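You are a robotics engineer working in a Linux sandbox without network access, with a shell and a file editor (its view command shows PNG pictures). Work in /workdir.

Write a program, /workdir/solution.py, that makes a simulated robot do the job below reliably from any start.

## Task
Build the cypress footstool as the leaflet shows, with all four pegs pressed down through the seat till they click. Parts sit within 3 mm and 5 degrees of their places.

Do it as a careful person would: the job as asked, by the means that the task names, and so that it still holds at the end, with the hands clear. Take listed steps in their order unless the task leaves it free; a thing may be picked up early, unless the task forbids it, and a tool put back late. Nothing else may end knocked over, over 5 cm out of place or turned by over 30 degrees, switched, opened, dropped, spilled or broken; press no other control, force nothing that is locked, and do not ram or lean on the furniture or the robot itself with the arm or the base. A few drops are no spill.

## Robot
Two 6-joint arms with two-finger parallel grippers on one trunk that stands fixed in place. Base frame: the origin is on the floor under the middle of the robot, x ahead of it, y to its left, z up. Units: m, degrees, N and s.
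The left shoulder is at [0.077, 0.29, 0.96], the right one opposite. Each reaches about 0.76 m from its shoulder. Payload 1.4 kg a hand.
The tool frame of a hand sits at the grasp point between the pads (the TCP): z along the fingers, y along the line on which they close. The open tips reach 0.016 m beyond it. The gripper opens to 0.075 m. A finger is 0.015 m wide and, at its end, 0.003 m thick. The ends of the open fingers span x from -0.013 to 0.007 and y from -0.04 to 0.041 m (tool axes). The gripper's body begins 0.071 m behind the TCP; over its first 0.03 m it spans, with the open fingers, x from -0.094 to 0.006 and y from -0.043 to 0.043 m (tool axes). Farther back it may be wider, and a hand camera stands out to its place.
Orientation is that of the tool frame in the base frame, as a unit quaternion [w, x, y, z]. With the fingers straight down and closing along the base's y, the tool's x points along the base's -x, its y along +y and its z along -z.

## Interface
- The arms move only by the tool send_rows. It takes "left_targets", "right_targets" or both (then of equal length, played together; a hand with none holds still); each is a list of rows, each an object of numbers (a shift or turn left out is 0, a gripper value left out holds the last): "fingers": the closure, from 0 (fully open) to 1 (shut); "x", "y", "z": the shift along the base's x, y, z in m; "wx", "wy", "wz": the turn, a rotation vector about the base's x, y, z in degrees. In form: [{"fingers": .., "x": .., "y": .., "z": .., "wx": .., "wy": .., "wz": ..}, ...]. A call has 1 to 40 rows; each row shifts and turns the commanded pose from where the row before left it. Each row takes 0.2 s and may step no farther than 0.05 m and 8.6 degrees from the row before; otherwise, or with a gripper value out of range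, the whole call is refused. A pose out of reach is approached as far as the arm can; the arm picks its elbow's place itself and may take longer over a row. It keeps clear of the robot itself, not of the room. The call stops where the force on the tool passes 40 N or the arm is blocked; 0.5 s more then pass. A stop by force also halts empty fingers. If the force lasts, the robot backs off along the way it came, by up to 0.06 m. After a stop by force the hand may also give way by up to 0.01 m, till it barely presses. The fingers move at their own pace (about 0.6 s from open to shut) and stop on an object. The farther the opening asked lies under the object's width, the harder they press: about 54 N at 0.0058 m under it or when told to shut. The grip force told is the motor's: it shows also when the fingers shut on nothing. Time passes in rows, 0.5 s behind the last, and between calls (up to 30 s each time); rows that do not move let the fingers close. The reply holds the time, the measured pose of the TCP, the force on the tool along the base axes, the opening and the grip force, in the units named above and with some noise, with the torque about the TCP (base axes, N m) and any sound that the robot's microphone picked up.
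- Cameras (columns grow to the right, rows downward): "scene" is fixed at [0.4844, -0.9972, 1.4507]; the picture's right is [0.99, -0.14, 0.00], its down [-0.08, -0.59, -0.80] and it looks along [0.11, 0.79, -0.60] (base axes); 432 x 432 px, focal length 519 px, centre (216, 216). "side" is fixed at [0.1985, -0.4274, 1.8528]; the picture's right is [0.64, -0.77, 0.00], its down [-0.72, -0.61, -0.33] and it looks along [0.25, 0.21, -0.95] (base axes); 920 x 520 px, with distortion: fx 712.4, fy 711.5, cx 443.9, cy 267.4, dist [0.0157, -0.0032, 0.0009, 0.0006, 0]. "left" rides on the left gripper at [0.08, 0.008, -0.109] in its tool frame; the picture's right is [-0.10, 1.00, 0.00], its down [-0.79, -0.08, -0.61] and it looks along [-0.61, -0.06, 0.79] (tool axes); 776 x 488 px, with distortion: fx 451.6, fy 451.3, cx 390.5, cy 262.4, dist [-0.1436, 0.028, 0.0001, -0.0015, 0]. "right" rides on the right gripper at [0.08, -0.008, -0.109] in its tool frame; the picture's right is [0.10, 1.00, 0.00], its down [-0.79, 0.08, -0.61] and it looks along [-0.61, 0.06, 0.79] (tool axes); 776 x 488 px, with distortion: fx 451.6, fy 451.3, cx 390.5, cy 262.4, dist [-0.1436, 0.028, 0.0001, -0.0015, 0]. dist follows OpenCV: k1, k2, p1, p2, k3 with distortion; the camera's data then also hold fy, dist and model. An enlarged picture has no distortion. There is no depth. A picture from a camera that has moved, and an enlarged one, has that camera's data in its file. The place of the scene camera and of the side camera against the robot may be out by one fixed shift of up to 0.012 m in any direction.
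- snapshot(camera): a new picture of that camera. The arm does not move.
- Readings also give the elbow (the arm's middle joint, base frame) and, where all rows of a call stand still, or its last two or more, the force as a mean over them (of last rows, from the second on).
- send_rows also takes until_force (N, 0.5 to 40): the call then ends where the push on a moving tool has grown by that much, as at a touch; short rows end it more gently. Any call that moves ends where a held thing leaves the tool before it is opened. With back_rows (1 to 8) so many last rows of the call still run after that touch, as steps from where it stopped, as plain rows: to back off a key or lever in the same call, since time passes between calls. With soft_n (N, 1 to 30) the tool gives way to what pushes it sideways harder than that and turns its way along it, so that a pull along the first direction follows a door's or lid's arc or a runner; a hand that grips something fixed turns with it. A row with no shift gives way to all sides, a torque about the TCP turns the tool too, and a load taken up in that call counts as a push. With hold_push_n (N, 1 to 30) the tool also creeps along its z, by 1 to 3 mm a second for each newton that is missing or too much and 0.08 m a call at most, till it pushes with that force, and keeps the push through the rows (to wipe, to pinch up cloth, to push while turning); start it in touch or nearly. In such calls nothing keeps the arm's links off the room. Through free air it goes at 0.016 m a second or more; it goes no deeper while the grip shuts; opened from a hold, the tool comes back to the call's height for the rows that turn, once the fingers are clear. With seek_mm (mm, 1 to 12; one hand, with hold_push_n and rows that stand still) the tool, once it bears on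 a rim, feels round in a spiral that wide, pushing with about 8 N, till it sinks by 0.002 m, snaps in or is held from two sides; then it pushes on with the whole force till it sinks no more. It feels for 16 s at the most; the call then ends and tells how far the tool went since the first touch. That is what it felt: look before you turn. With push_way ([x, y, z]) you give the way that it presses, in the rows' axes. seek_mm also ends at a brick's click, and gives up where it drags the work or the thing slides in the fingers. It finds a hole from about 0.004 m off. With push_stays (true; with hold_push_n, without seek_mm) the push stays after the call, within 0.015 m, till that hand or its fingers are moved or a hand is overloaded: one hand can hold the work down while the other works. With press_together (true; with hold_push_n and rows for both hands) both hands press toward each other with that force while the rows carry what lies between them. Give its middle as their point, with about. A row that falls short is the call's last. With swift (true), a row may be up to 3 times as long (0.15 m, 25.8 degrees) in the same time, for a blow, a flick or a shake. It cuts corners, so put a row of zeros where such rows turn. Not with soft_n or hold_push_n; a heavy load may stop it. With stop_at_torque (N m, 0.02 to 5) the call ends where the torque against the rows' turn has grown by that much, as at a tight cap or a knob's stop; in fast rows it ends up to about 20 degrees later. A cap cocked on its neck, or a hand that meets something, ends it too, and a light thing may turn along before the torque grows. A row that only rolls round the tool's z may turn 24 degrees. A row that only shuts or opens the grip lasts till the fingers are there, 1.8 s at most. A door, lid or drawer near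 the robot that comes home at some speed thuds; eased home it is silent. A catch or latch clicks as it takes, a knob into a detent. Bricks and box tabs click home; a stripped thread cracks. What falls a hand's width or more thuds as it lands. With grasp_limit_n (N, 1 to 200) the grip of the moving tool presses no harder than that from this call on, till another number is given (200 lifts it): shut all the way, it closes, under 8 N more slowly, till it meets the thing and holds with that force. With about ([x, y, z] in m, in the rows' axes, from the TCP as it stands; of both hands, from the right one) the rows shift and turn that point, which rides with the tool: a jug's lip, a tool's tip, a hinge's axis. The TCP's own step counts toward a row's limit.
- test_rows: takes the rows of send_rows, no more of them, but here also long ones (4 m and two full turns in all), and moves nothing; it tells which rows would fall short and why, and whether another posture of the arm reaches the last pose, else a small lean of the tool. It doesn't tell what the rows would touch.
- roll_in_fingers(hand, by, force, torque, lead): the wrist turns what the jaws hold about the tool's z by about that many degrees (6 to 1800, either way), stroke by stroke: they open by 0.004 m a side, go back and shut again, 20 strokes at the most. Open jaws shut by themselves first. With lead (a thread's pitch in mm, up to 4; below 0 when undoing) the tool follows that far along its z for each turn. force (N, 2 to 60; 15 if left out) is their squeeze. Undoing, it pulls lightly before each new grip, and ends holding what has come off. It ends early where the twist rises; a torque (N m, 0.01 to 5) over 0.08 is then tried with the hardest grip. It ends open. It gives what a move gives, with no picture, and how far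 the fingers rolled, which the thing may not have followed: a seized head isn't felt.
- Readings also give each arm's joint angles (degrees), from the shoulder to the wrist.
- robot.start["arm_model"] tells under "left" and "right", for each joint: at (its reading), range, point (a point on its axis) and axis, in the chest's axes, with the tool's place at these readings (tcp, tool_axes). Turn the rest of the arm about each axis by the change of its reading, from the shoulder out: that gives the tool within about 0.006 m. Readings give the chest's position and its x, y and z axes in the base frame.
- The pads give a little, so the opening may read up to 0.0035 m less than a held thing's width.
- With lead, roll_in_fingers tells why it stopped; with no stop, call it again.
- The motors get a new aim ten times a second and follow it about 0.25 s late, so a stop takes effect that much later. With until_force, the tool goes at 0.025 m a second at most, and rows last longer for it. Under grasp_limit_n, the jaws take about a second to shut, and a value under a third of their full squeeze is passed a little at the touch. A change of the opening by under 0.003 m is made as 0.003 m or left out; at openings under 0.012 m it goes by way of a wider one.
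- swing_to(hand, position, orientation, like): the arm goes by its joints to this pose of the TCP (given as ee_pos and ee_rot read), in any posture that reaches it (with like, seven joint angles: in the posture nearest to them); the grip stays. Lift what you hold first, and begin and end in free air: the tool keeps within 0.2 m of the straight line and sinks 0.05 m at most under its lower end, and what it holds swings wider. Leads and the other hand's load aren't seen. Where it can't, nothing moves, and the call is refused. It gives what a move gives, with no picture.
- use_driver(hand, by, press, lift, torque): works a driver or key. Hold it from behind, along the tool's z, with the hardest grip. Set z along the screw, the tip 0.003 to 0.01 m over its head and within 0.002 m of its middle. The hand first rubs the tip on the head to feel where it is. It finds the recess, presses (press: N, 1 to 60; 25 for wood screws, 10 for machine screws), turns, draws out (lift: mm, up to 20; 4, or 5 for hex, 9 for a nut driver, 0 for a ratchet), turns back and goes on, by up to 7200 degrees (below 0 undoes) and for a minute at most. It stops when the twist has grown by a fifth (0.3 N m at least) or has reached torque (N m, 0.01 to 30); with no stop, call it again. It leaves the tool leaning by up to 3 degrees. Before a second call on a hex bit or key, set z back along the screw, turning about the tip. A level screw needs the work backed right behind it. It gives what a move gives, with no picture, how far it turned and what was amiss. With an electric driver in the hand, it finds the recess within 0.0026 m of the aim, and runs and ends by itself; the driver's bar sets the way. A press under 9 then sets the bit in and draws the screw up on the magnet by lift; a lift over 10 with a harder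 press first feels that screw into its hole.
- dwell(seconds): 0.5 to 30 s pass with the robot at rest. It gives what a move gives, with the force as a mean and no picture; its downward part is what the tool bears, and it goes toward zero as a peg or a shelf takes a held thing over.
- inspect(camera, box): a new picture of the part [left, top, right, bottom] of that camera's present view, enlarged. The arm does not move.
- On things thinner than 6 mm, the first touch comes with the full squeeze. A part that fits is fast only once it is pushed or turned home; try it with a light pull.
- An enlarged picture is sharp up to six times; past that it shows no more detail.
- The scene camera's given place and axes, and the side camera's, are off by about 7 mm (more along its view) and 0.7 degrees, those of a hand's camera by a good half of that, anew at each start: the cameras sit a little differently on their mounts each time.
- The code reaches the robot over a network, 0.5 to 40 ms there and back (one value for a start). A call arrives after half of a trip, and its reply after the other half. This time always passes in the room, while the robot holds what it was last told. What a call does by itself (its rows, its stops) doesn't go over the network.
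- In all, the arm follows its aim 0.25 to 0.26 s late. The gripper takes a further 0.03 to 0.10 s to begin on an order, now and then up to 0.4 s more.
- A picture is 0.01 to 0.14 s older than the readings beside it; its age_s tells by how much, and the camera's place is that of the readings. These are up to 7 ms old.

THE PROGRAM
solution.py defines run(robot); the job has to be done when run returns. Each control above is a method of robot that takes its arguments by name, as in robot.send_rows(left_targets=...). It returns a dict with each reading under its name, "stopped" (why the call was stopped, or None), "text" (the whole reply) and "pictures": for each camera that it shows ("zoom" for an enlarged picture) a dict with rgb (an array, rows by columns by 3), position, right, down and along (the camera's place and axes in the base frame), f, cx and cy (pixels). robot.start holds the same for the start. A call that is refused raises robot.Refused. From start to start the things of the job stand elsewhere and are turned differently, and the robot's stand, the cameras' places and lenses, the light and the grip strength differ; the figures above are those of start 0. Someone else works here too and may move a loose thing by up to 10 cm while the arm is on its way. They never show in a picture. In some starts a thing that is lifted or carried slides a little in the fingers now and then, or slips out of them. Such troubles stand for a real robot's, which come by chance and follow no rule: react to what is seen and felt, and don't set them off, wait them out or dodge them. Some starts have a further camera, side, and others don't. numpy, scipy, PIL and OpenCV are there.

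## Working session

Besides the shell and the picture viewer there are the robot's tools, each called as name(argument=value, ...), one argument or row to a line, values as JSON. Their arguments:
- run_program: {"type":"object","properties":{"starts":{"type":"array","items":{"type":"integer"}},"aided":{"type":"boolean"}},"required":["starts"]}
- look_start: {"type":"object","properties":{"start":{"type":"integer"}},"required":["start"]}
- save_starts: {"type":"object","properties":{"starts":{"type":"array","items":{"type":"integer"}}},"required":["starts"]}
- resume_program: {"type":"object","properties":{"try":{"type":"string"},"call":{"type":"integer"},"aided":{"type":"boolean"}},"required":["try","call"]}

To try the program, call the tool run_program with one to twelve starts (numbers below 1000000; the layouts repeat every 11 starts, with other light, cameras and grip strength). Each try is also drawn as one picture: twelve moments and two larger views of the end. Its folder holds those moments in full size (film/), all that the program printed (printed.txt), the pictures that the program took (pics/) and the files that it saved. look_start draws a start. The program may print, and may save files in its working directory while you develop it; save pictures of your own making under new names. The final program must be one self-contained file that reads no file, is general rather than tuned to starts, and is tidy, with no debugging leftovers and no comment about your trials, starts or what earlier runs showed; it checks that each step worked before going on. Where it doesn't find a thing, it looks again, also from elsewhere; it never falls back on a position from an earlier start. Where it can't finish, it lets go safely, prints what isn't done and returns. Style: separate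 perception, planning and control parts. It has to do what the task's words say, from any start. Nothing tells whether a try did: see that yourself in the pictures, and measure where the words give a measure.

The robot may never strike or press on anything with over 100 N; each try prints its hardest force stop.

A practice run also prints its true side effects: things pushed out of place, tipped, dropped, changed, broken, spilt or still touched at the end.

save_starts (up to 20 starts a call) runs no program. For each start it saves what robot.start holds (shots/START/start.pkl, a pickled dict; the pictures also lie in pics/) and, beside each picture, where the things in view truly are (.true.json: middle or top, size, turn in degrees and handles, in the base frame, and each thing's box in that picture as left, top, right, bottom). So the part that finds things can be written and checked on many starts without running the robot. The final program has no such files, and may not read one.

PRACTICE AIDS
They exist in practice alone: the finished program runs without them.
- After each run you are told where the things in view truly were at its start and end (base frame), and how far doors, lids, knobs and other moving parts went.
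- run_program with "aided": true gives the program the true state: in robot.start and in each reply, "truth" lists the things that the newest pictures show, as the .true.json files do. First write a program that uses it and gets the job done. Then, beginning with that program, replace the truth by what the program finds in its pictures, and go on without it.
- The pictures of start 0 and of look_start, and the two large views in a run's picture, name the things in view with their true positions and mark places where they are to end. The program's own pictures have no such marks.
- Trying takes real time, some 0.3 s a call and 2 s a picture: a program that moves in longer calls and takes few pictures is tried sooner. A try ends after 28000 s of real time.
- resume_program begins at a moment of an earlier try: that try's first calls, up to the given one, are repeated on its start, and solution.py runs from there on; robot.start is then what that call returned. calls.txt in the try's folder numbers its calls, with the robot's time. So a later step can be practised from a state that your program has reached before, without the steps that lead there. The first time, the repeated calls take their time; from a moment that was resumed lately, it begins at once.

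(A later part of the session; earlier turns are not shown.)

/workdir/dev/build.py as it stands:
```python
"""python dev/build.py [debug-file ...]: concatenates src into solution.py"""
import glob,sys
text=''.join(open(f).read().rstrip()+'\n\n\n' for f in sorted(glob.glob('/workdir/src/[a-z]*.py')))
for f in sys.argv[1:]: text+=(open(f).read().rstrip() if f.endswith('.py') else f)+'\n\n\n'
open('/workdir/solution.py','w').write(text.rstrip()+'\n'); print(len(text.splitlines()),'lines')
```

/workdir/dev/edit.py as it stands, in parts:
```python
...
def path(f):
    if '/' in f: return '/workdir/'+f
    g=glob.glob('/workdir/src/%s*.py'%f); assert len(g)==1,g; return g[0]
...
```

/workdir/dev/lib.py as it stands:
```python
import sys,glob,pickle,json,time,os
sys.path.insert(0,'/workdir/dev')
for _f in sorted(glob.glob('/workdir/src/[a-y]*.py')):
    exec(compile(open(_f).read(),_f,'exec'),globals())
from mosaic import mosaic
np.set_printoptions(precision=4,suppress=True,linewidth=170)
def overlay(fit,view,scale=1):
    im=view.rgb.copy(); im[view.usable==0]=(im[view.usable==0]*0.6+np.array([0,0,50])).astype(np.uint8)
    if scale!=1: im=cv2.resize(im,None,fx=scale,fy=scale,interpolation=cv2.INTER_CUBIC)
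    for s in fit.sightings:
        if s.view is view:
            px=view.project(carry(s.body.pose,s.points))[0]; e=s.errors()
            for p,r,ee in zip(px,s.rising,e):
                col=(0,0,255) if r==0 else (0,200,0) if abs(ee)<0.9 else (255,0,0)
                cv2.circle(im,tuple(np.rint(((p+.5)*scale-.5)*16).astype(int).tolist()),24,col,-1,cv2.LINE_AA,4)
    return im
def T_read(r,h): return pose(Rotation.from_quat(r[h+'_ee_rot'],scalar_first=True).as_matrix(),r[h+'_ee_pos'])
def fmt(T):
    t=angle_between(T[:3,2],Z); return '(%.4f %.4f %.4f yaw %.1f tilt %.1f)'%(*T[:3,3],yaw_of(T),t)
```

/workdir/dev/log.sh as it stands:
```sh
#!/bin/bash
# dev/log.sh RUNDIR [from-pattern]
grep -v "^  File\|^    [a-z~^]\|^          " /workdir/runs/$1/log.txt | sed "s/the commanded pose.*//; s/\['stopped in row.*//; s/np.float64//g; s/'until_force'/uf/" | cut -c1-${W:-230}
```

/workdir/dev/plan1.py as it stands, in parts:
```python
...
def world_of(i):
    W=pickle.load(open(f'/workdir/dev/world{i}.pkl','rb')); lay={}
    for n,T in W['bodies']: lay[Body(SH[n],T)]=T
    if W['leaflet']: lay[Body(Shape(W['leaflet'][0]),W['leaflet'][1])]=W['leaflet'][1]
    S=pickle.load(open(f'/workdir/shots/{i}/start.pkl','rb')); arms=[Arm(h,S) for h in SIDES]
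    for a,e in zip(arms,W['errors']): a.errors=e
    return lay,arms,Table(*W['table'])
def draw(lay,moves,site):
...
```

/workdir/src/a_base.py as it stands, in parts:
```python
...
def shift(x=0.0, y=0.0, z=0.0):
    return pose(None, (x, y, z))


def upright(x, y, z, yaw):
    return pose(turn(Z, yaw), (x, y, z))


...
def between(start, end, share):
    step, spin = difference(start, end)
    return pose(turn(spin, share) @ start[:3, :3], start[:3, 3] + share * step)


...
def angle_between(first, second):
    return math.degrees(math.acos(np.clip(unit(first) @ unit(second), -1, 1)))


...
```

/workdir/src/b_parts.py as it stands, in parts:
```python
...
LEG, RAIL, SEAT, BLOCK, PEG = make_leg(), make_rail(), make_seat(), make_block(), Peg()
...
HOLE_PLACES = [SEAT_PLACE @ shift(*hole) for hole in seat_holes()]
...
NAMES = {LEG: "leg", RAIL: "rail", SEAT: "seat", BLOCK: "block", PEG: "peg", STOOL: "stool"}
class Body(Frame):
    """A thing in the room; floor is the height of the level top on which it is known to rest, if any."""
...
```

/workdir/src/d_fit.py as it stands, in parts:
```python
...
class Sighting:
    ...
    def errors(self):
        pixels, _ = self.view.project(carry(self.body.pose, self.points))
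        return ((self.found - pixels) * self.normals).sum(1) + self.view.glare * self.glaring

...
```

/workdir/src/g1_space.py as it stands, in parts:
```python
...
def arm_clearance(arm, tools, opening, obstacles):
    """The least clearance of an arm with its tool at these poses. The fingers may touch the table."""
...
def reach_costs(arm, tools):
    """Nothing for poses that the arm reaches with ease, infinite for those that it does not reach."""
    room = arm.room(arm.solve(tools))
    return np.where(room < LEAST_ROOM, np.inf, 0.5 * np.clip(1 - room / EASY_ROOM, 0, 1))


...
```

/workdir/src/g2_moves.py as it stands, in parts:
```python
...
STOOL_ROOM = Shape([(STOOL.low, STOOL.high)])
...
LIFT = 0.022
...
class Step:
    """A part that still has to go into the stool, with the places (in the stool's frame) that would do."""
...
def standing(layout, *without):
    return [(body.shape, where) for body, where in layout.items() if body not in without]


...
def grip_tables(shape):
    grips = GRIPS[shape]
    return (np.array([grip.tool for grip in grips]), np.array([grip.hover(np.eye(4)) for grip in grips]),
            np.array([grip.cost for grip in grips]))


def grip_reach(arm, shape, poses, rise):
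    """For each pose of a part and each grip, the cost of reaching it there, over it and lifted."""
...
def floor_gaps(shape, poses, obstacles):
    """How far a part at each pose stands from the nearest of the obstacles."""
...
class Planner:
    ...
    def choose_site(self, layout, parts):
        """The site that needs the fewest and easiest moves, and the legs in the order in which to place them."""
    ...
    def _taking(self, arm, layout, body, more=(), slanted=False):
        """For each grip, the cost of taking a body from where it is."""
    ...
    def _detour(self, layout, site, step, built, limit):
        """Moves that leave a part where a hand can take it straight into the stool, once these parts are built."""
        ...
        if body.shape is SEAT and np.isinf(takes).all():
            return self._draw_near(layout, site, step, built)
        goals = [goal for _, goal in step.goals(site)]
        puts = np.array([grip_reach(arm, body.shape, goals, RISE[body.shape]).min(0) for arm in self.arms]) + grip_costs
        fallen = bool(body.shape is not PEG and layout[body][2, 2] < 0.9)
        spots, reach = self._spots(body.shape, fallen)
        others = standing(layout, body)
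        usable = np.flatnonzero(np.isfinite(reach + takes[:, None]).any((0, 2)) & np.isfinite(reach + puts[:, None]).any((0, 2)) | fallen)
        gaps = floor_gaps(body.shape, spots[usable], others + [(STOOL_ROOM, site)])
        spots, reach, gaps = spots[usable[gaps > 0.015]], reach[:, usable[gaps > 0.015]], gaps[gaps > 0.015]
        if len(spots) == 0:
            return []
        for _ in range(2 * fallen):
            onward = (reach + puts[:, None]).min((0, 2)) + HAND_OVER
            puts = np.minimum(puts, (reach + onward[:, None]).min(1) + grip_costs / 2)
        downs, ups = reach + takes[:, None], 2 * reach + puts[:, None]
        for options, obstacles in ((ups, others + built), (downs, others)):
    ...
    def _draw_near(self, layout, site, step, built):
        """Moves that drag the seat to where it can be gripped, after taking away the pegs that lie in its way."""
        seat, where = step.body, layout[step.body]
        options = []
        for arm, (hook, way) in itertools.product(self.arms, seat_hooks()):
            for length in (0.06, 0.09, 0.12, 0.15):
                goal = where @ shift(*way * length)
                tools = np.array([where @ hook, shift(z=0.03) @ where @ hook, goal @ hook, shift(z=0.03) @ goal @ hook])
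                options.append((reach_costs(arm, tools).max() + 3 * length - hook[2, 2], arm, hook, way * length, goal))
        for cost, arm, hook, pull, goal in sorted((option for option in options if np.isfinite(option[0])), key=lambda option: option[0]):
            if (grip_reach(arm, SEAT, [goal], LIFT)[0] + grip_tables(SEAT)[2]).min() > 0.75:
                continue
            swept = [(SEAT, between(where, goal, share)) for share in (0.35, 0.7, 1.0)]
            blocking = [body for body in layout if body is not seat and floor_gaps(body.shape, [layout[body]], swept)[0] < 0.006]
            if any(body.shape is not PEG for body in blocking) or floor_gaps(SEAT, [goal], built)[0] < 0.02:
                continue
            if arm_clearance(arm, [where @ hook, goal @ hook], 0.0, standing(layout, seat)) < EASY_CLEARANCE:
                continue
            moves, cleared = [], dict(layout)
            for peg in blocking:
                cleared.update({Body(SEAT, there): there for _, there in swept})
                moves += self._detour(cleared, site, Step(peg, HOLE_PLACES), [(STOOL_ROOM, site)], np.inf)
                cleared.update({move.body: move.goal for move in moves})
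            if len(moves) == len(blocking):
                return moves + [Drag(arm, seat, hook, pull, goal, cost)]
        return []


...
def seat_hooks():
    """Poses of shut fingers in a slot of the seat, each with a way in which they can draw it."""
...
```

```bash
cd /workdir && cat > /tmp/l4.py <<'E'
import sys; sys.path.insert(0,'/workdir/dev')
from plan1 import *
lay,arms,table=world_of(4); P=Planner(arms,table)
for b,T in lay.items(): print(NAMES.get(b.shape,'leaflet'),fmt(T))
print(table)
of=lambda sh:[b for b in lay if b.shape is sh]
parts=(of(LEG),of(RAIL)[0],of(SEAT)[0],of(PEG))
_plan=P.plan
def plan(layout,site,steps):
    ms=[]
    try:
        for m in _plan(layout,site,steps): ms.append(m); yield m
    except NoPlan as e: print(fmt(site),e,' '.join(map(describe,ms))); raise
P.plan=plan
seat=parts[2]
print([np.sort(P._taking(a,lay,seat))[:3] for a in arms])
print(len(seat_hooks()))
try: P.choose_site(lay,parts)
except NoPlan: pass
cv2.imwrite('/workdir/view/m1.png',cv2.resize(draw(lay,[],upright(0.4,0,0.74,0)),None,fx=1.6,fy=1.6))
E
python /tmp/l4.py
```

```text
seat (0.6956 0.1983 0.7400 yaw 68.0 tilt 0.0)
leg (0.6117 -0.0219 0.7400 yaw 118.6 tilt 0.0)
leg (0.4642 -0.3905 0.7400 yaw 87.0 tilt 0.0)
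block (0.4273 0.1589 0.7400 yaw 90.0 tilt 0.0)
rail (0.4876 -0.1358 0.7400 yaw 19.5 tilt 0.0)
peg (0.4809 0.2301 0.7460 yaw -71.8 tilt 90.0)
peg (0.6577 -0.1847 0.7460 yaw 150.3 tilt 90.0)
peg (0.5267 0.1182 0.7460 yaw 90.3 tilt 90.0)
peg (0.4787 -0.0396 0.7460 yaw -160.2 tilt 90.0)
leaflet (0.0000 0.0000 0.7400 yaw 6.0 tilt 0.0)
Table(low=array([ 0.35  , -0.4051]), high=array([0.8119, 0.3423]))
[array([inf, inf, inf]), array([inf, inf, inf])]
218
(0.4600 -0.2000 0.7400 yaw 105.0 tilt 0.0) no hand can bring the seat to its place r rail*(22,1.2) r peg*(45,1.4) l peg*(28,1.5) r leg(12,1.0) r leg(32,1.7) r rail(22,1.1)
(0.4600 -0.1500 0.7400 yaw 105.0 tilt 0.0) the peg cannot be moved out of the way 
(0.4600 -0.2000 0.7400 yaw 75.0 tilt 0.0) no hand can bring the seat to its place r rail*(22,1.2) r peg*(45,1.4) l peg*(28,1.5) r leg(12,1.0) r leg(32,1.7) r rail(22,1.1)
(0.4400 -0.0750 0.7400 yaw 90.0 tilt 0.0) no hand can bring the seat to its place r rail*(22,1.2) r peg*(45,1.4) l peg*(28,1.5) r leg(40,1.4) r leg(12,1.0) r rail(12,1.0)
(0.5000 -0.2000 0.7400 yaw 90.0 tilt 0.0) no hand can bring the seat to its place r rail*(22,1.2) r peg*(45,1.4) l peg*(28,1.5) r leg(12,1.0) r leg(32,1.7) r rail(22,1.1)
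(0.4800 -0.0750 0.7400 yaw 90.0 tilt 0.0) no hand can bring the seat to its place r rail*(22,1.2) r peg*(45,1.4) l peg*(28,1.5) r leg(40,1.4) r leg(12,1.0) r rail(22,1.1)
(0.4400 -0.2500 0.7400 yaw 90.0 tilt 0.0) no hand can bring the seat to its place r rail*(22,1.2) r leg(12,1.0) r leg(40,1.4) r rail(22,1.1)
(0.4800 -0.2750 0.7400 yaw 90.0 tilt 0.0) no hand can bring the seat to its place r rail*(22,1.2) r peg*(45,1.4) r leg(12,1.0) r leg(40,1.4) r rail(22,1.1)
(0.4400 0.1500 0.7400 yaw 90.0 tilt 0.0) no hand can bring the seat to its place l peg*(0,1.3) l peg*(15,1.2) r leg*(40,1.6) l leg(40,1.4) r leg(22,1.1) r rail(40,1.5)
(0.5000 -0.1000 0.7400 yaw 135.0 tilt 0.0) no hand can bring the seat to its place r rail*(22,1.2) r peg*(45,1.4) l peg*(28,1.5) r leg(40,1.4) r leg(12,1.0) r rail(22,1.1)
(0.4600 -0.1500 0.7400 yaw 75.0 tilt 0.0) no hand can bring the seat to its place r rail*(22,1.2) r peg*(45,1.4) l peg*(28,1.5) r leg(40,1.4) r leg(12,1.0) r rail(22,1.1)
(0.5000 -0.2500 0.7400 yaw 120.0 tilt 0.0) no hand can bring the seat to its place r rail*(22,1.2) r peg*(45,1.4) r leg(12,1.0) r leg(40,1.4) r rail(22,1.1)
(0.5000 -0.2250 0.7400 yaw 60.0 tilt 0.0) no hand can bring the seat to its place r rail*(22,1.2) r peg*(45,1.4) r leg(12,1.0) r leg(40,1.4) r rail(12,1.0)
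(0.5000 -0.1750 0.7400 yaw 135.0 tilt 0.0) no hand can bring the seat to its place r rail*(22,1.2) r peg*(45,1.4) l peg*(28,1.5) r leg(32,1.7) r leg(12,1.0) r rail(22,1.1)
(0.5000 -0.1500 0.7400 yaw 90.0 tilt 0.0) the peg cannot be moved out of the way 
(0.5200 -0.2750 0.7400 yaw 90.0 tilt 0.0) no hand can bring the seat to its place r rail*(22,1.2) r peg*(45,1.4) r leg(12,1.0) r leg(40,1.4) r rail(0,1.2)
(0.5200 -0.2500 0.7400 yaw 150.0 tilt 0.0) no hand can bring the seat to its place r rail*(22,1.2) r peg*(45,1.4) r leg(12,1.0) r leg(40,1.4) r rail(22,1.1)
(0.5000 -0.1750 0.7400 yaw 165.0 tilt 0.0) no hand can bring the seat to its place r rail*(22,1.2) r peg*(45,1.4) l peg*(28,1.5) r leg(40,1.5) r leg(12,1.0) r rail(22,1.1)
(0.5000 -0.1750 0.7400 yaw 45.0 tilt 0.0) no hand can bring the seat to its place r rail*(22,1.2) r peg*(45,1.4) l peg*(28,1.5) r leg(40,1.4) r leg(12,1.0) r rail(22,1.1)
(0.5200 -0.0750 0.7400 yaw 90.0 tilt 0.0) no hand can bring the seat to its place r rail*(22,1.2) r peg*(45,1.4) l peg*(28,1.5) r leg(40,1.4) r leg(12,1.0) r rail(32,1.2)
(0.5400 -0.2500 0.7400 yaw 120.0 tilt 0.0) no hand can bring the seat to its place r rail*(22,1.2) r peg*(45,1.4) r leg(12,1.0) r leg(40,1.4) r rail(22,1.1)
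(0.5400 -0.2000 0.7400 yaw 75.0 tilt 0.0) no hand can bring the seat to its place r rail*(22,1.2) r peg*(45,1.4) r leg(40,1.4) r leg(12,1.0) r rail(22,1.1)
(0.5400 -0.2000 0.7400 yaw 120.0 tilt 0.0) no hand can bring the seat to its place r rail*(22,1.2) r peg*(45,1.4) l peg*(28,1.5) r leg(32,1.7) r leg(12,1.0) r rail(32,1.2)
(0.5000 -0.0250 0.7400 yaw 60.0 tilt 0.0) the peg cannot be moved out of the way r rail*(22,1.2)
(0.5400 -0.1250 0.7400 yaw 135.0 tilt 0.0) no hand can bring the seat to its place r rail*(22,1.2) r peg*(45,1.4) r peg*(0,1.5) r leg(40,1.4) r leg(12,1.0) r rail(32,1.2)
(0.5400 -0.0750 0.7400 yaw 120.0 tilt 0.0) the peg cannot be moved out of the way 
(0.5400 0.2000 0.7400 yaw 90.0 tilt 0.0) the seat cannot be moved out of the way 
(0.5200 -0.1250 0.7400 yaw 30.0 tilt 0.0) no hand can bring the seat to its place r rail*(22,1.2) r peg*(45,1.4) r peg*(0,1.5) r leg*(40,1.4) l leg(40,1.8) r leg(12,1.0) r rail(22,1.1)
(0.4800 -0.0750 0.7400 yaw 0.0 tilt 0.0) no hand can bring the leg to its place r rail*(22,1.2) r peg*(45,1.5) r peg*(28,1.5)
(0.5400 0.0750 0.7400 yaw 75.0 tilt 0.0) the seat cannot be moved out of the way 
```

View /workdir/view/m1.png

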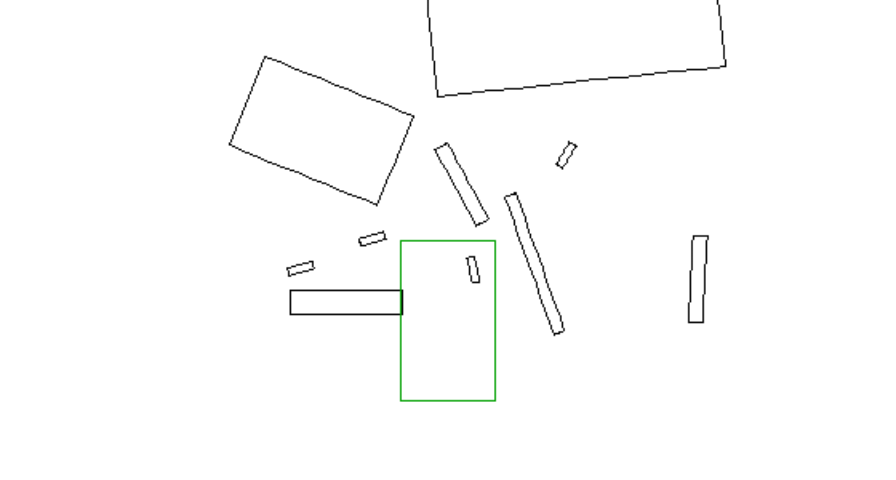

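```bash
cd /workdir && cat > /tmp/l4.py <<'E'
import sys; sys.path.insert(0,'/workdir/dev')
from plan1 import *
lay,arms,table=world_of(4); P=Planner(arms,table)
of=lambda sh:[b for b in lay if b.shape is sh]
seat=of(SEAT)[0]; where=lay[seat]
for b in of(LEG)+of(RAIL): del lay[b]
print([ (a.hand,a.errors.round(3)) for a in arms])
options=[]
for arm,(hook,way) in itertools.product(arms,seat_hooks()):
    for length in (0.06,0.09,0.12,0.15):
        goal=where@shift(*way*length)
        tools=np.array([where@hook,shift(z=0.03)@where@hook,goal@hook,shift(z=0.03)@goal@hook])
        c=reach_costs(arm,tools).max()
        if np.isfinite(c):
            swept=[(SEAT,between(where,goal,s)) for s in (0.35,0.7,1)]
            blocking=[NAMES.get(b.shape,'leaflet') for b in lay if b is not seat and floor_gaps(b.shape,[lay[b]],swept)[0]<0.006]
            print(arm.hand,'%.2f'%c,'lean %.0f'%angle_between(hook[:3,2],-Z),way,length,fmt(goal),'grip %.2f'%(grip_reach(arm,SEAT,[goal],LIFT)[0]+grip_tables(SEAT)[2]).min(),blocking,'%.3f'%arm_clearance(arm,[where@hook,goal@hook],0.0,standing(lay,seat)))
E
python /tmp/l4.py | head -70
```

```text
[('left', array([ 0.027,  0.022, -0.013,  0.027,  0.004, -0.004,  0.001,  0.001, -0.001,  0.001,  0.   , -0.   ,  0.002,  0.005,  0.001])), ('right', array([ 0.002,  0.012, -0.011,  0.017,  0.019,  0.027,  0.   ,  0.   , -0.   ,  0.001,  0.001,  0.001,  0.001,  0.004,  0.001]))]
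left 0.00 lean 30 [0. 1. 0.] 0.06 (0.6399 0.2207 0.7400 yaw 68.0 tilt 0.0) grip inf ['peg'] 0.030
left 0.00 lean 30 [0. 1. 0.] 0.09 (0.6121 0.2320 0.7400 yaw 68.0 tilt 0.0) grip inf ['peg'] 0.030
left 0.00 lean 30 [0. 1. 0.] 0.12 (0.5843 0.2432 0.7400 yaw 68.0 tilt 0.0) grip 0.14 ['peg', 'peg'] 0.030
left 0.00 lean 30 [0. 1. 0.] 0.15 (0.5565 0.2544 0.7400 yaw 68.0 tilt 0.0) grip 0.00 ['block', 'peg', 'peg'] 0.030
left 0.00 lean 30 [-1. -0. -0.] 0.06 (0.6731 0.1426 0.7400 yaw 68.0 tilt 0.0) grip inf [] 0.030
left 0.00 lean 30 [-1. -0. -0.] 0.09 (0.6619 0.1148 0.7400 yaw 68.0 tilt 0.0) grip inf [] 0.030
left 0.00 lean 30 [-1. -0. -0.] 0.12 (0.6506 0.0870 0.7400 yaw 68.0 tilt 0.0) grip inf [] 0.030
left 0.00 lean 30 [-1. -0. -0.] 0.15 (0.6394 0.0592 0.7400 yaw 68.0 tilt 0.0) grip inf [] 0.030
left 0.00 lean 30 [0. 1. 0.] 0.06 (0.6399 0.2207 0.7400 yaw 68.0 tilt 0.0) grip inf ['peg'] 0.030
left 0.00 lean 30 [0. 1. 0.] 0.09 (0.6121 0.2320 0.7400 yaw 68.0 tilt 0.0) grip inf ['peg'] 0.030
left 0.03 lean 30 [0. 1. 0.] 0.12 (0.5843 0.2432 0.7400 yaw 68.0 tilt 0.0) grip 0.14 ['peg', 'peg'] 0.030
left 0.06 lean 30 [0. 1. 0.] 0.15 (0.5565 0.2544 0.7400 yaw 68.0 tilt 0.0) grip 0.00 ['block', 'peg', 'peg'] 0.025
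left 0.00 lean 30 [-1. -0. -0.] 0.06 (0.6731 0.1426 0.7400 yaw 68.0 tilt 0.0) grip inf [] 0.030
left 0.00 lean 30 [-1. -0. -0.] 0.09 (0.6619 0.1148 0.7400 yaw 68.0 tilt 0.0) grip inf [] 0.030
left 0.00 lean 30 [-1. -0. -0.] 0.12 (0.6506 0.0870 0.7400 yaw 68.0 tilt 0.0) grip inf [] 0.030
left 0.00 lean 30 [-1. -0. -0.] 0.15 (0.6394 0.0592 0.7400 yaw 68.0 tilt 0.0) grip inf [] 0.030
left 0.17 lean 30 [1. 0. 0.] 0.06 (0.7180 0.2539 0.7400 yaw 68.0 tilt 0.0) grip inf [] 0.030
left 0.25 lean 30 [1. 0. 0.] 0.09 (0.7293 0.2817 0.7400 yaw 68.0 tilt 0.0) grip inf [] 0.030
left 0.00 lean 30 [0. 1. 0.] 0.06 (0.6399 0.2207 0.7400 yaw 68.0 tilt 0.0) grip inf ['peg'] 0.030
left 0.00 lean 30 [0. 1. 0.] 0.09 (0.6121 0.2320 0.7400 yaw 68.0 tilt 0.0) grip inf ['peg'] 0.030
left 0.00 lean 30 [0. 1. 0.] 0.12 (0.5843 0.2432 0.7400 yaw 68.0 tilt 0.0) grip 0.14 ['peg', 'peg'] 0.030
left 0.00 lean 30 [0. 1. 0.] 0.15 (0.5565 0.2544 0.7400 yaw 68.0 tilt 0.0) grip 0.00 ['block', 'peg', 'peg'] 0.030
left 0.00 lean 30 [-1. -0. -0.] 0.06 (0.6731 0.1426 0.7400 yaw 68.0 tilt 0.0) grip inf [] 0.030
left 0.00 lean 30 [-1. -0. -0.] 0.09 (0.6619 0.1148 0.7400 yaw 68.0 tilt 0.0) grip inf [] 0.030
left 0.05 lean 30 [-1. -0. -0.] 0.12 (0.6506 0.0870 0.7400 yaw 68.0 tilt 0.0) grip inf [] 0.030
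left 0.24 lean 30 [-1. -0. -0.] 0.15 (0.6394 0.0592 0.7400 yaw 68.0 tilt 0.0) grip inf [] 0.030
left 0.20 lean 40 [0. 1. 0.] 0.06 (0.6399 0.2207 0.7400 yaw 68.0 tilt 0.0) grip inf ['peg'] 0.030
left 0.20 lean 40 [0. 1. 0.] 0.09 (0.6121 0.2320 0.7400 yaw 68.0 tilt 0.0) grip inf ['peg'] 0.030
left 0.20 lean 40 [0. 1. 0.] 0.12 (0.5843 0.2432 0.7400 yaw 68.0 tilt 0.0) grip 0.14 ['peg', 'peg'] 0.030
left 0.20 lean 40 [0. 1. 0.] 0.15 (0.5565 0.2544 0.7400 yaw 68.0 tilt 0.0) grip 0.00 ['block', 'peg', 'peg'] 0.030
left 0.00 lean 40 [0. 1. 0.] 0.06 (0.6399 0.2207 0.7400 yaw 68.0 tilt 0.0) grip inf ['peg'] 0.012
left 0.00 lean 40 [0. 1. 0.] 0.09 (0.6121 0.2320 0.7400 yaw 68.0 tilt 0.0) grip inf ['peg'] 0.011
left 0.00 lean 40 [0. 1. 0.] 0.12 (0.5843 0.2432 0.7400 yaw 68.0 tilt 0.0) grip 0.14 ['peg', 'peg'] 0.013
left 0.00 lean 40 [0. 1. 0.] 0.15 (0.5565 0.2544 0.7400 yaw 68.0 tilt 0.0) grip 0.00 ['block', 'peg', 'peg'] 0.024
left 0.00 lean 40 [-1. -0. -0.] 0.06 (0.6731 0.1426 0.7400 yaw 68.0 tilt 0.0) grip inf [] 0.024
left 0.00 lean 40 [-1. -0. -0.] 0.09 (0.6619 0.1148 0.7400 yaw 68.0 tilt 0.0) grip inf [] 0.020
left 0.00 lean 40 [-1. -0. -0.] 0.12 (0.6506 0.0870 0.7400 yaw 68.0 tilt 0.0) grip inf [] 0.013
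left 0.00 lean 40 [-1. -0. -0.] 0.15 (0.6394 0.0592 0.7400 yaw 68.0 tilt 0.0) grip inf [] 0.022
```

```bash
cd /workdir && dev/ed <<'E'
sub('g2','''                cleared.update({Body(SEAT, there): there for _, there in swept})
                moves += self._detour(cleared, site, Step(peg, HOLE_PLACES), [(STOOL_ROOM, site)], np.inf)
''','''                moves += self._detour(cleared, site, Step(peg, HOLE_PLACES), [(STOOL_ROOM, site), *swept], np.inf)
''')
sub('g2','gaps = floor_gaps(body.shape, spots[usable], others + [(STOOL_ROOM, site)])','gaps = floor_gaps(body.shape, spots[usable], others + built + [(STOOL_ROOM, site)])')
E
python dev/plan1.py 4; cp -r src /tmp/src_ctx5; python dev/build.py dev/debug.py
```

```text
4 (0.4400 -0.0750 0.7400 yaw 90.0 93.7+4.4s 16 20.9 r rail*(22,1.2) r peg*(45,1.4) l peg*(28,1.5) r leg(40,1.4) r leg(12,1.0) r rail(12,1.0) l peg*(0,1.3) l peg*(45,1.4) l peg*(15,1.3) l drag 1.1 l seat(32,1.2) r peg(45,1.4) l peg(45,1.4) l peg(45,1.7) l peg*(15,1.4) r peg(45,1.4)
2867 lines
```

run_program(
  starts=[8,10,2,4],
)

```text
start 8: the program ran to its end; ended at 705 s after 298 calls; force stops 0; side effects: none; picture: runs/014_start8/film.png
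truly, at the start (base frame, m): footstool leg middle [0.522, 0.123, 0.806], turned -91.0 degrees; footstool leg middle [0.496, -0.175, 0.806], turned -105.0 degrees; footstool rail middle [0.574, 0.019, 0.762], turned -168.0 degrees; footstool seat middle [0.663, 0.288, 0.751], turned -157.0 degrees; cherry peg middle [0.476, 0.226, 0.746], turned -14.0 degrees; cherry peg middle [0.318, 0.235, 0.746], turned -35.0 degrees; cherry peg middle [0.401, 0.047, 0.746], turned -136.0 degrees; cherry peg middle [0.35, 0.159, 0.746], turned -145.0 degrees
truly, at the end (base frame, m): footstool leg middle [0.45, 0.079, 0.806], turned -75.0 degrees; footstool leg middle [0.495, -0.084, 0.806], turned -75.0 degrees; footstool rail middle [0.574, 0.019, 0.762], turned -168.0 degrees; footstool seat middle [0.663, 0.288, 0.751], turned -157.0 degrees; cherry peg middle [0.476, 0.226, 0.746], turned -14.0 degrees; cherry peg middle [0.318, 0.235, 0.746], turned -35.0 degrees; cherry peg middle [0.348, -0.062, 0.746], turned -151.0 degrees; cherry peg middle [0.35, 0.159, 0.746], turned -145.0 degrees
Looking again: the left arm finds no free way.
Looking again: the rail is not where it was expected.
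Looking again: the rail is not where it was expected.
Looking again: the rail is not where it was expected.
Looking again: the rail is not where it was expected.
Looking again: the rail is not where it was expected.
Looking again: the rail is not where it was expected.
Looking again: the rail is not where it was expected.
Looking again: the rail is not where it was expected.
Looking again: the rail is not where it was expected.
Looking again: the rail is not where it was expected.
Looking again: the rail is not where it was expected.
Looking again: the rail is not where it was expected.
Looking again: the rail is not where it was expected.
Looking again: the rail is not where it was expected.
Looking again: the rail is not where it was expected.
Looking again: the rail is not where it was expected.
Giving up: the rail is not where it was expected.
Not done: the rail, the seat, 4 of the 4 pegs.
calls 298 clock 705.2

start 10: the program ran to its end; ended at 333 s after 254 calls; force stops 0; side effects: none; picture: runs/014_start10/film.png
truly, at the start (base frame, m): footstool leg middle [0.521, 0.057, 0.806], turned -98.0 degrees; footstool leg middle [0.422, -0.211, 0.806], turned -88.0 degrees; footstool rail middle [0.588, -0.306, 0.762], turned 120.0 degrees; footstool seat middle [0.606, 0.213, 0.751], turned 170.0 degrees; cherry peg middle [0.388, 0.178, 0.746], turned 103.0 degrees; cherry peg middle [0.403, 0.287, 0.746], turned -136.0 degrees; cherry peg middle [0.312, 0.377, 0.746], turned 170.0 degrees; cherry peg middle [0.406, 0.007, 0.746], turned 15.0 degrees
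truly, at the end (base frame, m): footstool leg middle [0.292, -0.146, 0.806], turned -180.0 degrees; footstool leg middle [0.462, -0.144, 0.806], turned 0.0 degrees; footstool rail middle [0.377, -0.145, 0.845], turned -180.0 degrees; footstool seat middle [0.377, -0.144, 0.879], turned -180.0 degrees; cherry peg middle [0.388, 0.178, 0.746], turned 103.0 degrees; cherry peg middle [0.292, -0.191, 0.892], turned 165.0 degrees; cherry peg middle [0.312, 0.377, 0.746], turned 170.0 degrees; cherry peg middle [0.461, -0.098, 0.871], turned 135.0 degrees
Looking again: the rail slipped out of the fingers.
Looking again: the left arm fell short of its aim.
^^^^^^^^^^^^^^^^^^^^^^^
  File "solution.py", line 2828, in outer
    return inner(self, *a, **k)
  File "solution.py", line 2349, in park
    joints = choose_lookout(arm, target, lines, busy)
  File "solution.py", line 1584, in choose_lookout
    return min(options, key=lambda option: option[0])[1]
           ~~~^^^^^^^^^^^^^^^^^^^^^^^^^^^^^^^^^^^^^^^
ValueError: min() iterable argument is empty

calls 254 clock 332.6

start 2: the program ran to its end; ended at 555 s after 440 calls; force stops 0; side effects: none; picture: runs/014_start2/film.png
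truly, at the start (base frame, m): footstool leg middle [0.593, 0.04, 0.806], turned -109.0 degrees; footstool leg middle [0.504, -0.146, 0.806], turned -62.0 degrees; footstool rail middle [0.586, -0.267, 0.762], turned -155.0 degrees; footstool seat middle [0.556, 0.342, 0.751], turned -45.0 degrees; cherry peg middle [0.538, 0.145, 0.746], turned 24.0 degrees; cherry peg middle [0.394, -0.002, 0.746], turned -38.0 degrees; cherry peg middle [0.453, -0.008, 0.746], turned -53.0 degrees; cherry peg middle [0.396, -0.159, 0.746], turned -46.0 degrees
truly, at the end (base frame, m): footstool leg middle [0.435, 0.057, 0.806], turned -90.0 degrees; footstool leg middle [0.435, -0.112, 0.806], turned -90.0 degrees; footstool rail middle [0.435, -0.028, 0.845], turned -90.0 degrees; footstool seat middle [0.436, -0.028, 0.879], turned -90.0 degrees; cherry peg middle [0.481, 0.057, 0.871], turned 76.0 degrees; cherry peg middle [0.481, -0.112, 0.87], turned -71.0 degrees; cherry peg middle [0.389, 0.057, 0.871], turned -175.0 degrees; cherry peg middle [0.389, -0.112, 0.871], turned -99.0 degrees
Looking again: the right arm finds no free way.
The stool is built, and all four pegs have clicked home.
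calls 440 clock 554.5

start 4: the program ran to its end; ended at 920 s after 404 calls; force stops 0; side effects: none; picture: runs/014_start4/film.png
truly, at the start (base frame, m): footstool leg middle [0.609, -0.03, 0.806], turned -61.0 degrees; footstool leg middle [0.461, -0.398, 0.806], turned -93.0 degrees; footstool rail middle [0.486, -0.144, 0.762], turned -160.0 degrees; footstool seat middle [0.693, 0.189, 0.751], turned -112.0 degrees; cherry peg middle [0.478, 0.221, 0.746], turned 13.0 degrees; cherry peg middle [0.524, 0.11, 0.746], turned 15.0 degrees; cherry peg middle [0.477, -0.048, 0.746], turned -76.0 degrees; cherry peg middle [0.655, -0.193, 0.746], turned 56.0 degrees
truly, at the end (base frame, m): footstool leg middle [0.437, -0.193, 0.806], turned -90.0 degrees; footstool leg middle [0.616, -0.408, 0.807], turned -93.0 degrees; footstool rail middle [0.48, -0.307, 0.762], turned -180.0 degrees; footstool seat middle [0.693, 0.189, 0.751], turned -112.0 degrees; cherry peg middle [0.478, 0.221, 0.746], turned 13.0 degrees; cherry peg middle [0.524, 0.11, 0.746], turned 15.0 degrees; cherry peg middle [0.551, 0.201, 0.746], turned 10.0 degrees; cherry peg middle [0.655, -0.193, 0.746], turned 56.0 degrees
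Looking again: the peg is not where it was expected.
Looking again: the peg is not where it was expected.
Looking again: the right arm finds no free way.
Looking again: the right arm finds no free way.
Looking again: the right arm finds no free way.
Looking again: the right arm finds no free way.
Looking again: the peg is not where it was.
Looking again: the right arm finds no free way.
Looking again: the right arm finds no free way.
Looking again: the right arm finds no free way.
Looking again: the right arm finds no free way.
Looking again: the right arm finds no free way.
Looking again: the right arm finds no free way.
Looking again: the right arm finds no free way.
Looking again: the leg slipped out of the fingers.
Looking again: there is no place to build that the arms can serve.
Looking again: there is no place to build that the arms can serve.
Giving up: there is no place to build that the arms can serve.
Not done: the first leg, the second leg, the rail, the seat, 4 of the 4 pegs.
calls 404 clock 899.8
```

```bash
cd /workdir && W=200 dev/log.sh 014_start8 | grep -v "^   [0-9]" | head -70
```

```text
== step at call 0 0s 11:41:57
withdraw left 
withdraw right 
survey 
park left   
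park right   
 look 7 iclr 2.0s S 0.93/288 L 0.92/247 L 0.92/239 B 0.91/342 R 0.96/154 tool l[4.2 6.9 -0.4] 3.7 s[16 13 14] r[1.8 1.4 2.2] 3.4 s[16 13 14]
 look 7 iclr 1.5s S 0.93/288 L 0.92/247 L 0.92/240 B 0.90/342 R 0.96/155 P 1.00/67 P 0.96/73 P 0.96/61 P 1.00/45 tool
 look 7 iclr 1.1s  tool
= site [460.0 0.0 740.0] y90.0 t0.0 built 0   
park right    
take left peg [406.7 49.5 746.0] y129.6 t90.0  
 look 10 l 0.4s P 0.92/39 d[-0.3 -0.1 -0.0] 0.3 tool l[8.8 3.8 12.2] 0.9 s[8 7 9]
 look 14 l 0.3s P 0.78/40 tool l[-0.1 1.7 -0.5] 0.3 s[3 3 3]
put_down left  
!! TROUBLE at 18 the left arm finds no free way < put_down bring approach travel
== step at call 18 42s 11:43:58
withdraw left 
withdraw right 
survey 
park right   
 look 24 iclr 2.0s S 0.93/289 L 0.92/231 L 0.84/323 B 0.95/111 R 0.95/308 P 1.00/38 P 0.92/37 P 1.00/23 tool l[1.2 -1.9 -1.9] 0.2 s[3 4 4] r[1.5 1.9 0.5] 0.6 s[4 4 4]
put_down left  
 look 27 lc 0.7s P* 1.00/20 d[-1.6 -1.8 -2.8] 1.5 tool l[-2.4 -1.0 -0.6] 0.4 s[4 4 4]
let_go left 
 look 32 l 0.3s P 0.78/40 d[-0.1 1.0 -0.5] 1.0 tool
= site [480.0 0.0 740.0] y105.0 t0.0 built 0   
park left    
take right peg [406.8 49.5 746.0] y-44.8 t90.1  
 look 35 r 0.4s P 0.77/39 d[0.8 -0.7 -0.0] 0.9 tool r[2.6 -1.6 -1.2] 1.0 s[9 6 7]
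 look 38 r 0.3s P 0.74/39 d[0.5 -0.0 0.0] 0.4 tool r[0.9 -2.2 -0.1] 0.3 s[3 3 3]
put_down right  
 look 45 r 0.4s l 0.54/12 P* 1.00/13 d[-4.6 1.7 0.2] 0.7 tool r[-4.6 1.4 1.4] 0.7 s[5 5 4]
let_go right 
 look 50 r 0.3s P 0.85/39 d[0.1 -0.6 -2.2] 0.6 tool r[0.3 -0.4 -0.5] 0.3 s[3 3 3]
== step at call 50 114s 11:46:28
= site [480.0 0.0 740.0] y105.0 t0.0 built 0   
park right    
 look 53 ir 0.8s S 0.99/79 L 0.89/214 L 0.91/138 B 0.94/83 R 0.97/109 P 1.00/25 P 0.87/23 P 0.94/22 P 0.99/33 tool r[-0.2 -1.8 -0.4] 0.2 s[3 3 3]
take left leg [528.9 126.3 740.0] y89.1 t0.0  
 look 55 l 0.3s l 0.48/7 L 0.92/128 d[0.3 -0.1 0.0] 0.1 tool l[-1.2 -1.3 -1.4] 0.3 s[4 5 5]
 look 59 l 0.3s L 0.87/127 tool l[-0.3 0.7 -1.0] 0.2 s[3 3 3]
put_down left  
 look 66 lr 0.8s L* 0.90/227 d[-0.9 -0.9 -0.1] 0.3 p 0.68/39 p 0.66/38 tool l[-0.4 -0.7 -1.5] 0.2 s[4 4 4] r[0.6 0.1 0.0] 0.0 s[1 1 0]
let_go left 
 look 72 l 0.2s L 0.89/133 d[-0.6 -1.1 0.2] 0.3 tool l[-0.1 -0.2 -0.5] 0.1 s[3 3 3]
== step at call 72 140s 11:47:23
= site [480.0 -0.6 740.0] y105.0 t0.0 built 1 leg[-0.0 -0.0 0.0] y0.0 t0.0   
park left    
 look 75 il 0.7s S 0.90/287 L 0.92/120 L 0.88/178 B 0.97/30 R 0.91/73 P 0.93/28 P 1.00/10 P 0.97/41 P 0.86/27 tool l[-0.8 2.5 1.2] 0.4 s[3 3 3]
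take right leg [501.9 -172.6 740.0] y75.5 t0.0  
 look 77 r 0.3s L 0.91/128 d[0.4 -0.9 0.1] 0.2 tool r[-0.0 3.6 0.1] 0.4 s[4 4 5]
 look 81 r 0.3s L 0.90/106 tool r[-1.2 1.3 -1.1] 0.1 s[3 3 3]
fit_in right   
 look 89 rlc 0.8s L* 0.85/332 d[-1.2 0.4 -0.9] 0.3 L 0.92/556 d[-0.4 0.4 0.2] 0.1 tool l[-1.0 0.6 0.0] 0.1 s[0 1 1] r[0.2 1.1 -1.3] 0.4 s[3 4 4]
 look 93 rlc 1.0s L* 0.84/329 d[0.3 -0.6 -0.1] 0.1 L 0.94/543 tool r[0.2 -0.9 -0.1] 0.1 s[2 2 2]
let_go right 
 look 110 rlc 0.8s L 0.89/523 d[-0.5 0.7 -1.0] 0.1 L 0.88/629 tool r[0.0 0.7 -1.3] 0.1 s[3 3 3]
== step at call 110 172s 11:48:35
= site [479.7 -0.6 740.0] y105.0 t0.0 built 2 leg[0.6 0.0 0.0] y0.2 t0.0 leg[-0.7 -0.1 0.1] y0.1 t0.0   
park right    
 look 113 ir 0.7s S 0.96/108 L 0.95/144 L 0.94/144 B 0.90/89 R 0.97/64 P 1.00/26 P 0.86/24 P 1.00/11 P 0.99/34 tool r[-0.1 -0.8 -1.2] 0.2 s[3 2 3]
take left rail [580.2 21.1 740.0] y12.5 t0.0  
 look 115 l 0.8s l 0.44/109 R 0.40/78 tool l[-2.0 -3.0 -2.7] 0.2 s[4 5 6]
 look 115 l 0.3s l 0.55/105 R 0.40/78 tool
!! TROUBLE at 115 the rail is not where it was expected < take look
== step at call 115 181s 11:48:51
withdraw left 
withdraw right 
survey 
```

View /workdir/runs/014_start2/film.png

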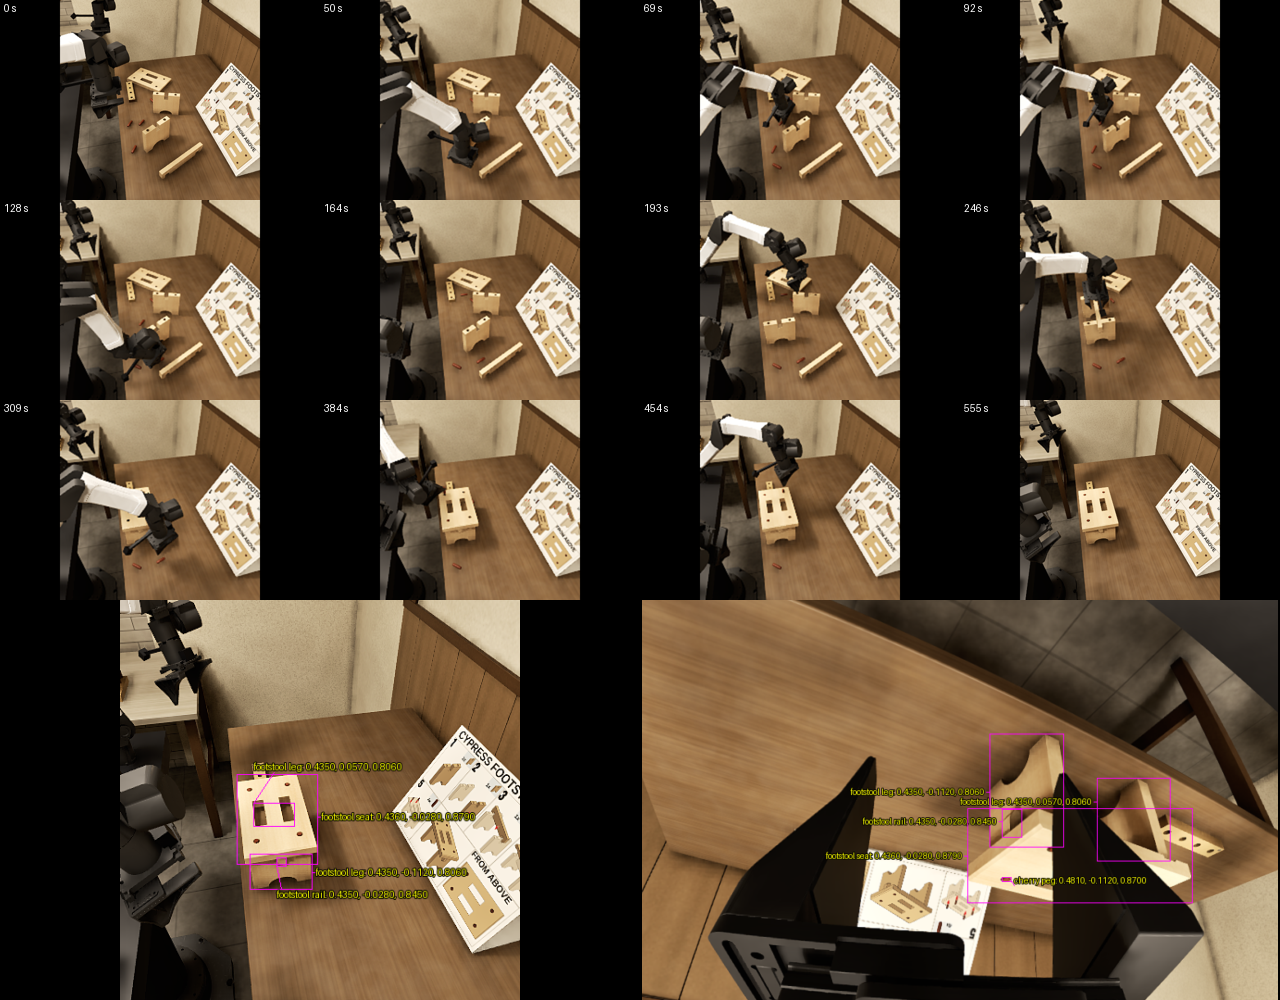

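```bash
cd /workdir && W=900 C=1 python dev/off.py 14:8 115
```

```text
 look 115 l 0.9s l 0.56/105 R 0.40/78 tool
```

View /workdir/view/m1.png

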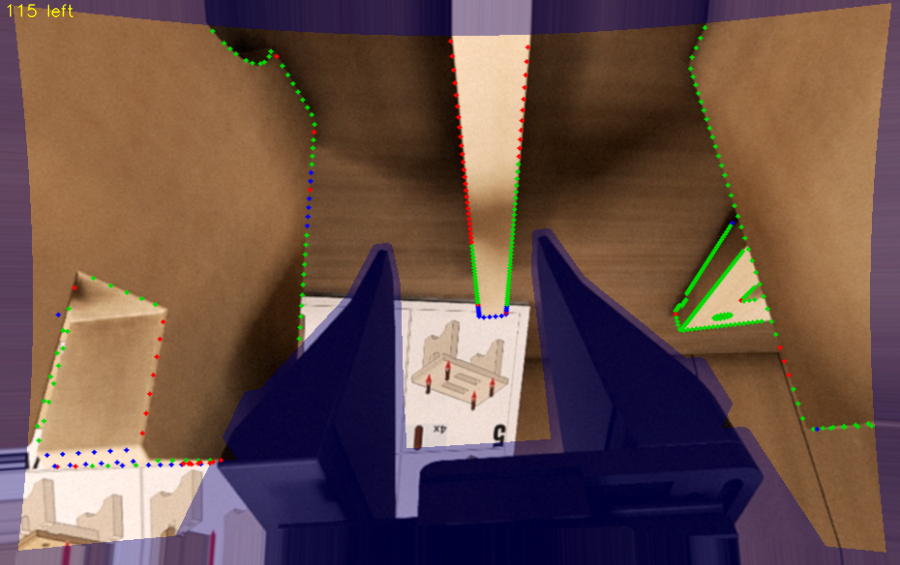

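```bash
cd /workdir && W=180 dev/log.sh 014_start10 | awk '/TROUBLE/{for(i=NR-7;i<NR;i++)print a[i]; c=14} c>0{print; c--} {a[NR]=$0}' | head -60; W=180 dev/log.sh 014_start10 | tail -12
```

```text
 look 107 r 0.2s R 0.98/76 d[0.6 -0.4 -0.0] 0.1 tool r[-0.4 2.1 1.0] 0.2 s[3 4 4]
   108 131s r n1 cmd[1.4 -1.4 -7.3] 0.4d got[2.3 -1.2 -7.7] F[-3 0 0] w49.7 g0    
   109 132s r n1 cmd[-0.5 -0.0 0.3] 0.3d got[-0.3 -0.2 -0.1] F[-2 0 0] w49.7 g0    
   110 133s r n1 cmd[0.0 0.0 0.0] 0.0d got[-1.3 0.5 -1.8] F[-1 0 -1] w17.5 g58    
   111 134s r n2 cmd[0.2 -0.0 25.0] 0.0d got[0.3 0.3 24.4] F[2 0 -2] w17.5 g58    
fit_in right   
   112 141s r n39 cmd[-218.8 167.0 124.9] 59.6d got[-175.4 31.1 18.0] F[-1 1 -0] w0.0 g44  STOP in row 23 (right hand): the held thing left the tool; 
!! TROUBLE at 112 the rail slipped out of the fingers < fit_in bring approach travel follow send
== step at call 112 141s 11:48:02
withdraw left 
withdraw right 
   113 144s r n11 cmd[1.1 0.1 159.8] 0.0d got[1.5 0.7 159.6] F[-1 -0 -2] w0.0 g45    
survey 
park left   
   114 145s l n6 cmd[20.6 81.3 2.4] 26.9d got[20.4 80.8 1.8] F[-1 -1 -1] w74.5 g0    
park right   
   115 147s r n7 cmd[-190.7 -18.2 26.7] 25.2d got[-190.6 -18.9 27.3] F[1 0 -0] w74.9 g0    
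 look 119 iclr 1.2s S 0.92/357 L 0.94/264 L 0.94/367 B 0.94/302 P 1.00/57 P 1.00/56 P 1.00/25 P 0.91/34 tool l[1.2 0.1 0.5] 0.5 s[3 2 3] r[-1.2 0.3 0.8] 0.2 s[3 2 3]
 look 119 iclr 1.5s S 0.92/357 L 0.94/264 L 0.94/366 B 0.94/302 P 1.00/57 P 1.00/56 P 1.00/25 P 0.91/34 R 0.97/252 tool
= site [379.9 -150.6 740.0] y0.1 t0.0 built 2 leg[0.2 -0.0 0.0] y-0.1 t0.0 leg[-0.1 -0.1 0.0] y0.1 t0.0   
park left    
 look 243 lri 1.2s P* 0.75/38 d[1.0 0.6 -2.0] 0.3 S 0.85/638 tool l[0.8 0.4 -1.1] 0.3 s[2 1 2]
   244 319s l n1 cmd[-0.7 -0.2 0.9] 0.3d got[-0.6 -0.7 0.4] F[0 1 0] w10.1 g58    
   245 321s l n5 cmd[0.0 -0.1 -9.6] 0.0d got[0.2 0.8 -10.4] F[0 -2 1] w10.1 g58 {uf: 8}   
   246 322s l n4 cmd[0.0 -0.0 -3.5] 0.0d got[-0.6 -0.4 -2.5] F[0 -1 1] w10.1 g58 {uf: 8}   
let_go left 
   247 323s l n1 cmd[0.0 0.0 0.0] 0.0d got[0.3 -0.2 -0.4] F[-0 -0 0] w32.2 g0    
   248 324s l n4 cmd[-34.8 0.7 32.9] 0.1d got[-16.7 0.2 16.5] F[0 3 0] w32.2 g0   left hand out of reach, approached as far as the arm can: row 3 (row 3: the arm would meet the oth
!! TROUBLE at 248 the left arm fell short of its aim < fit_in let_go back_off settle slide send
== step at call 248 324s 11:55:07
withdraw left 
withdraw right 
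survey 
park left   
   249 331s l n22 cmd[-16.6 572.3 59.9] 147.4d got[-15.1 572.2 59.7] F[1 -1 1] w74.9 g0    
park right   
   250 333s r n6 cmd[-70.6 -132.5 -0.6] 29.8d got[-69.8 -130.6 -0.1] F[0 0 -0] w74.9 g0    
 look 254 iclr 2.1s B 0.93/273 P 0.57/35 P 0.99/43 P 1.00/26 S 0.90/596 tool l[1.8 -0.9 -0.9] 0.5 s[3 3 3] r[-0.5 1.3 -0.7] 0.3 s[2 3 2]
= site [379.8 -149.2 740.0] y-0.1 t0.0 built 4 {0: 10.6} {3} 
park left    
Traceback (most recent call last):
ValueError: min() iterable argument is empty
withdraw right 
survey 
park left   
   249 331s l n22 cmd[-16.6 572.3 59.9] 147.4d got[-15.1 572.2 59.7] F[1 -1 1] w74.9 g0    
park right   
   250 333s r n6 cmd[-70.6 -132.5 -0.6] 29.8d got[-69.8 -130.6 -0.1] F[0 0 -0] w74.9 g0    
 look 254 iclr 2.1s B 0.93/273 P 0.57/35 P 0.99/43 P 1.00/26 S 0.90/596 tool l[1.8 -0.9 -0.9] 0.5 s[3 3 3] r[-0.5 1.3 -0.7] 0.3 s[2 3 2]
= site [379.8 -149.2 740.0] y-0.1 t0.0 built 4 {0: 10.6} {3} 
park left    
Traceback (most recent call last):
ValueError: min() iterable argument is empty
```

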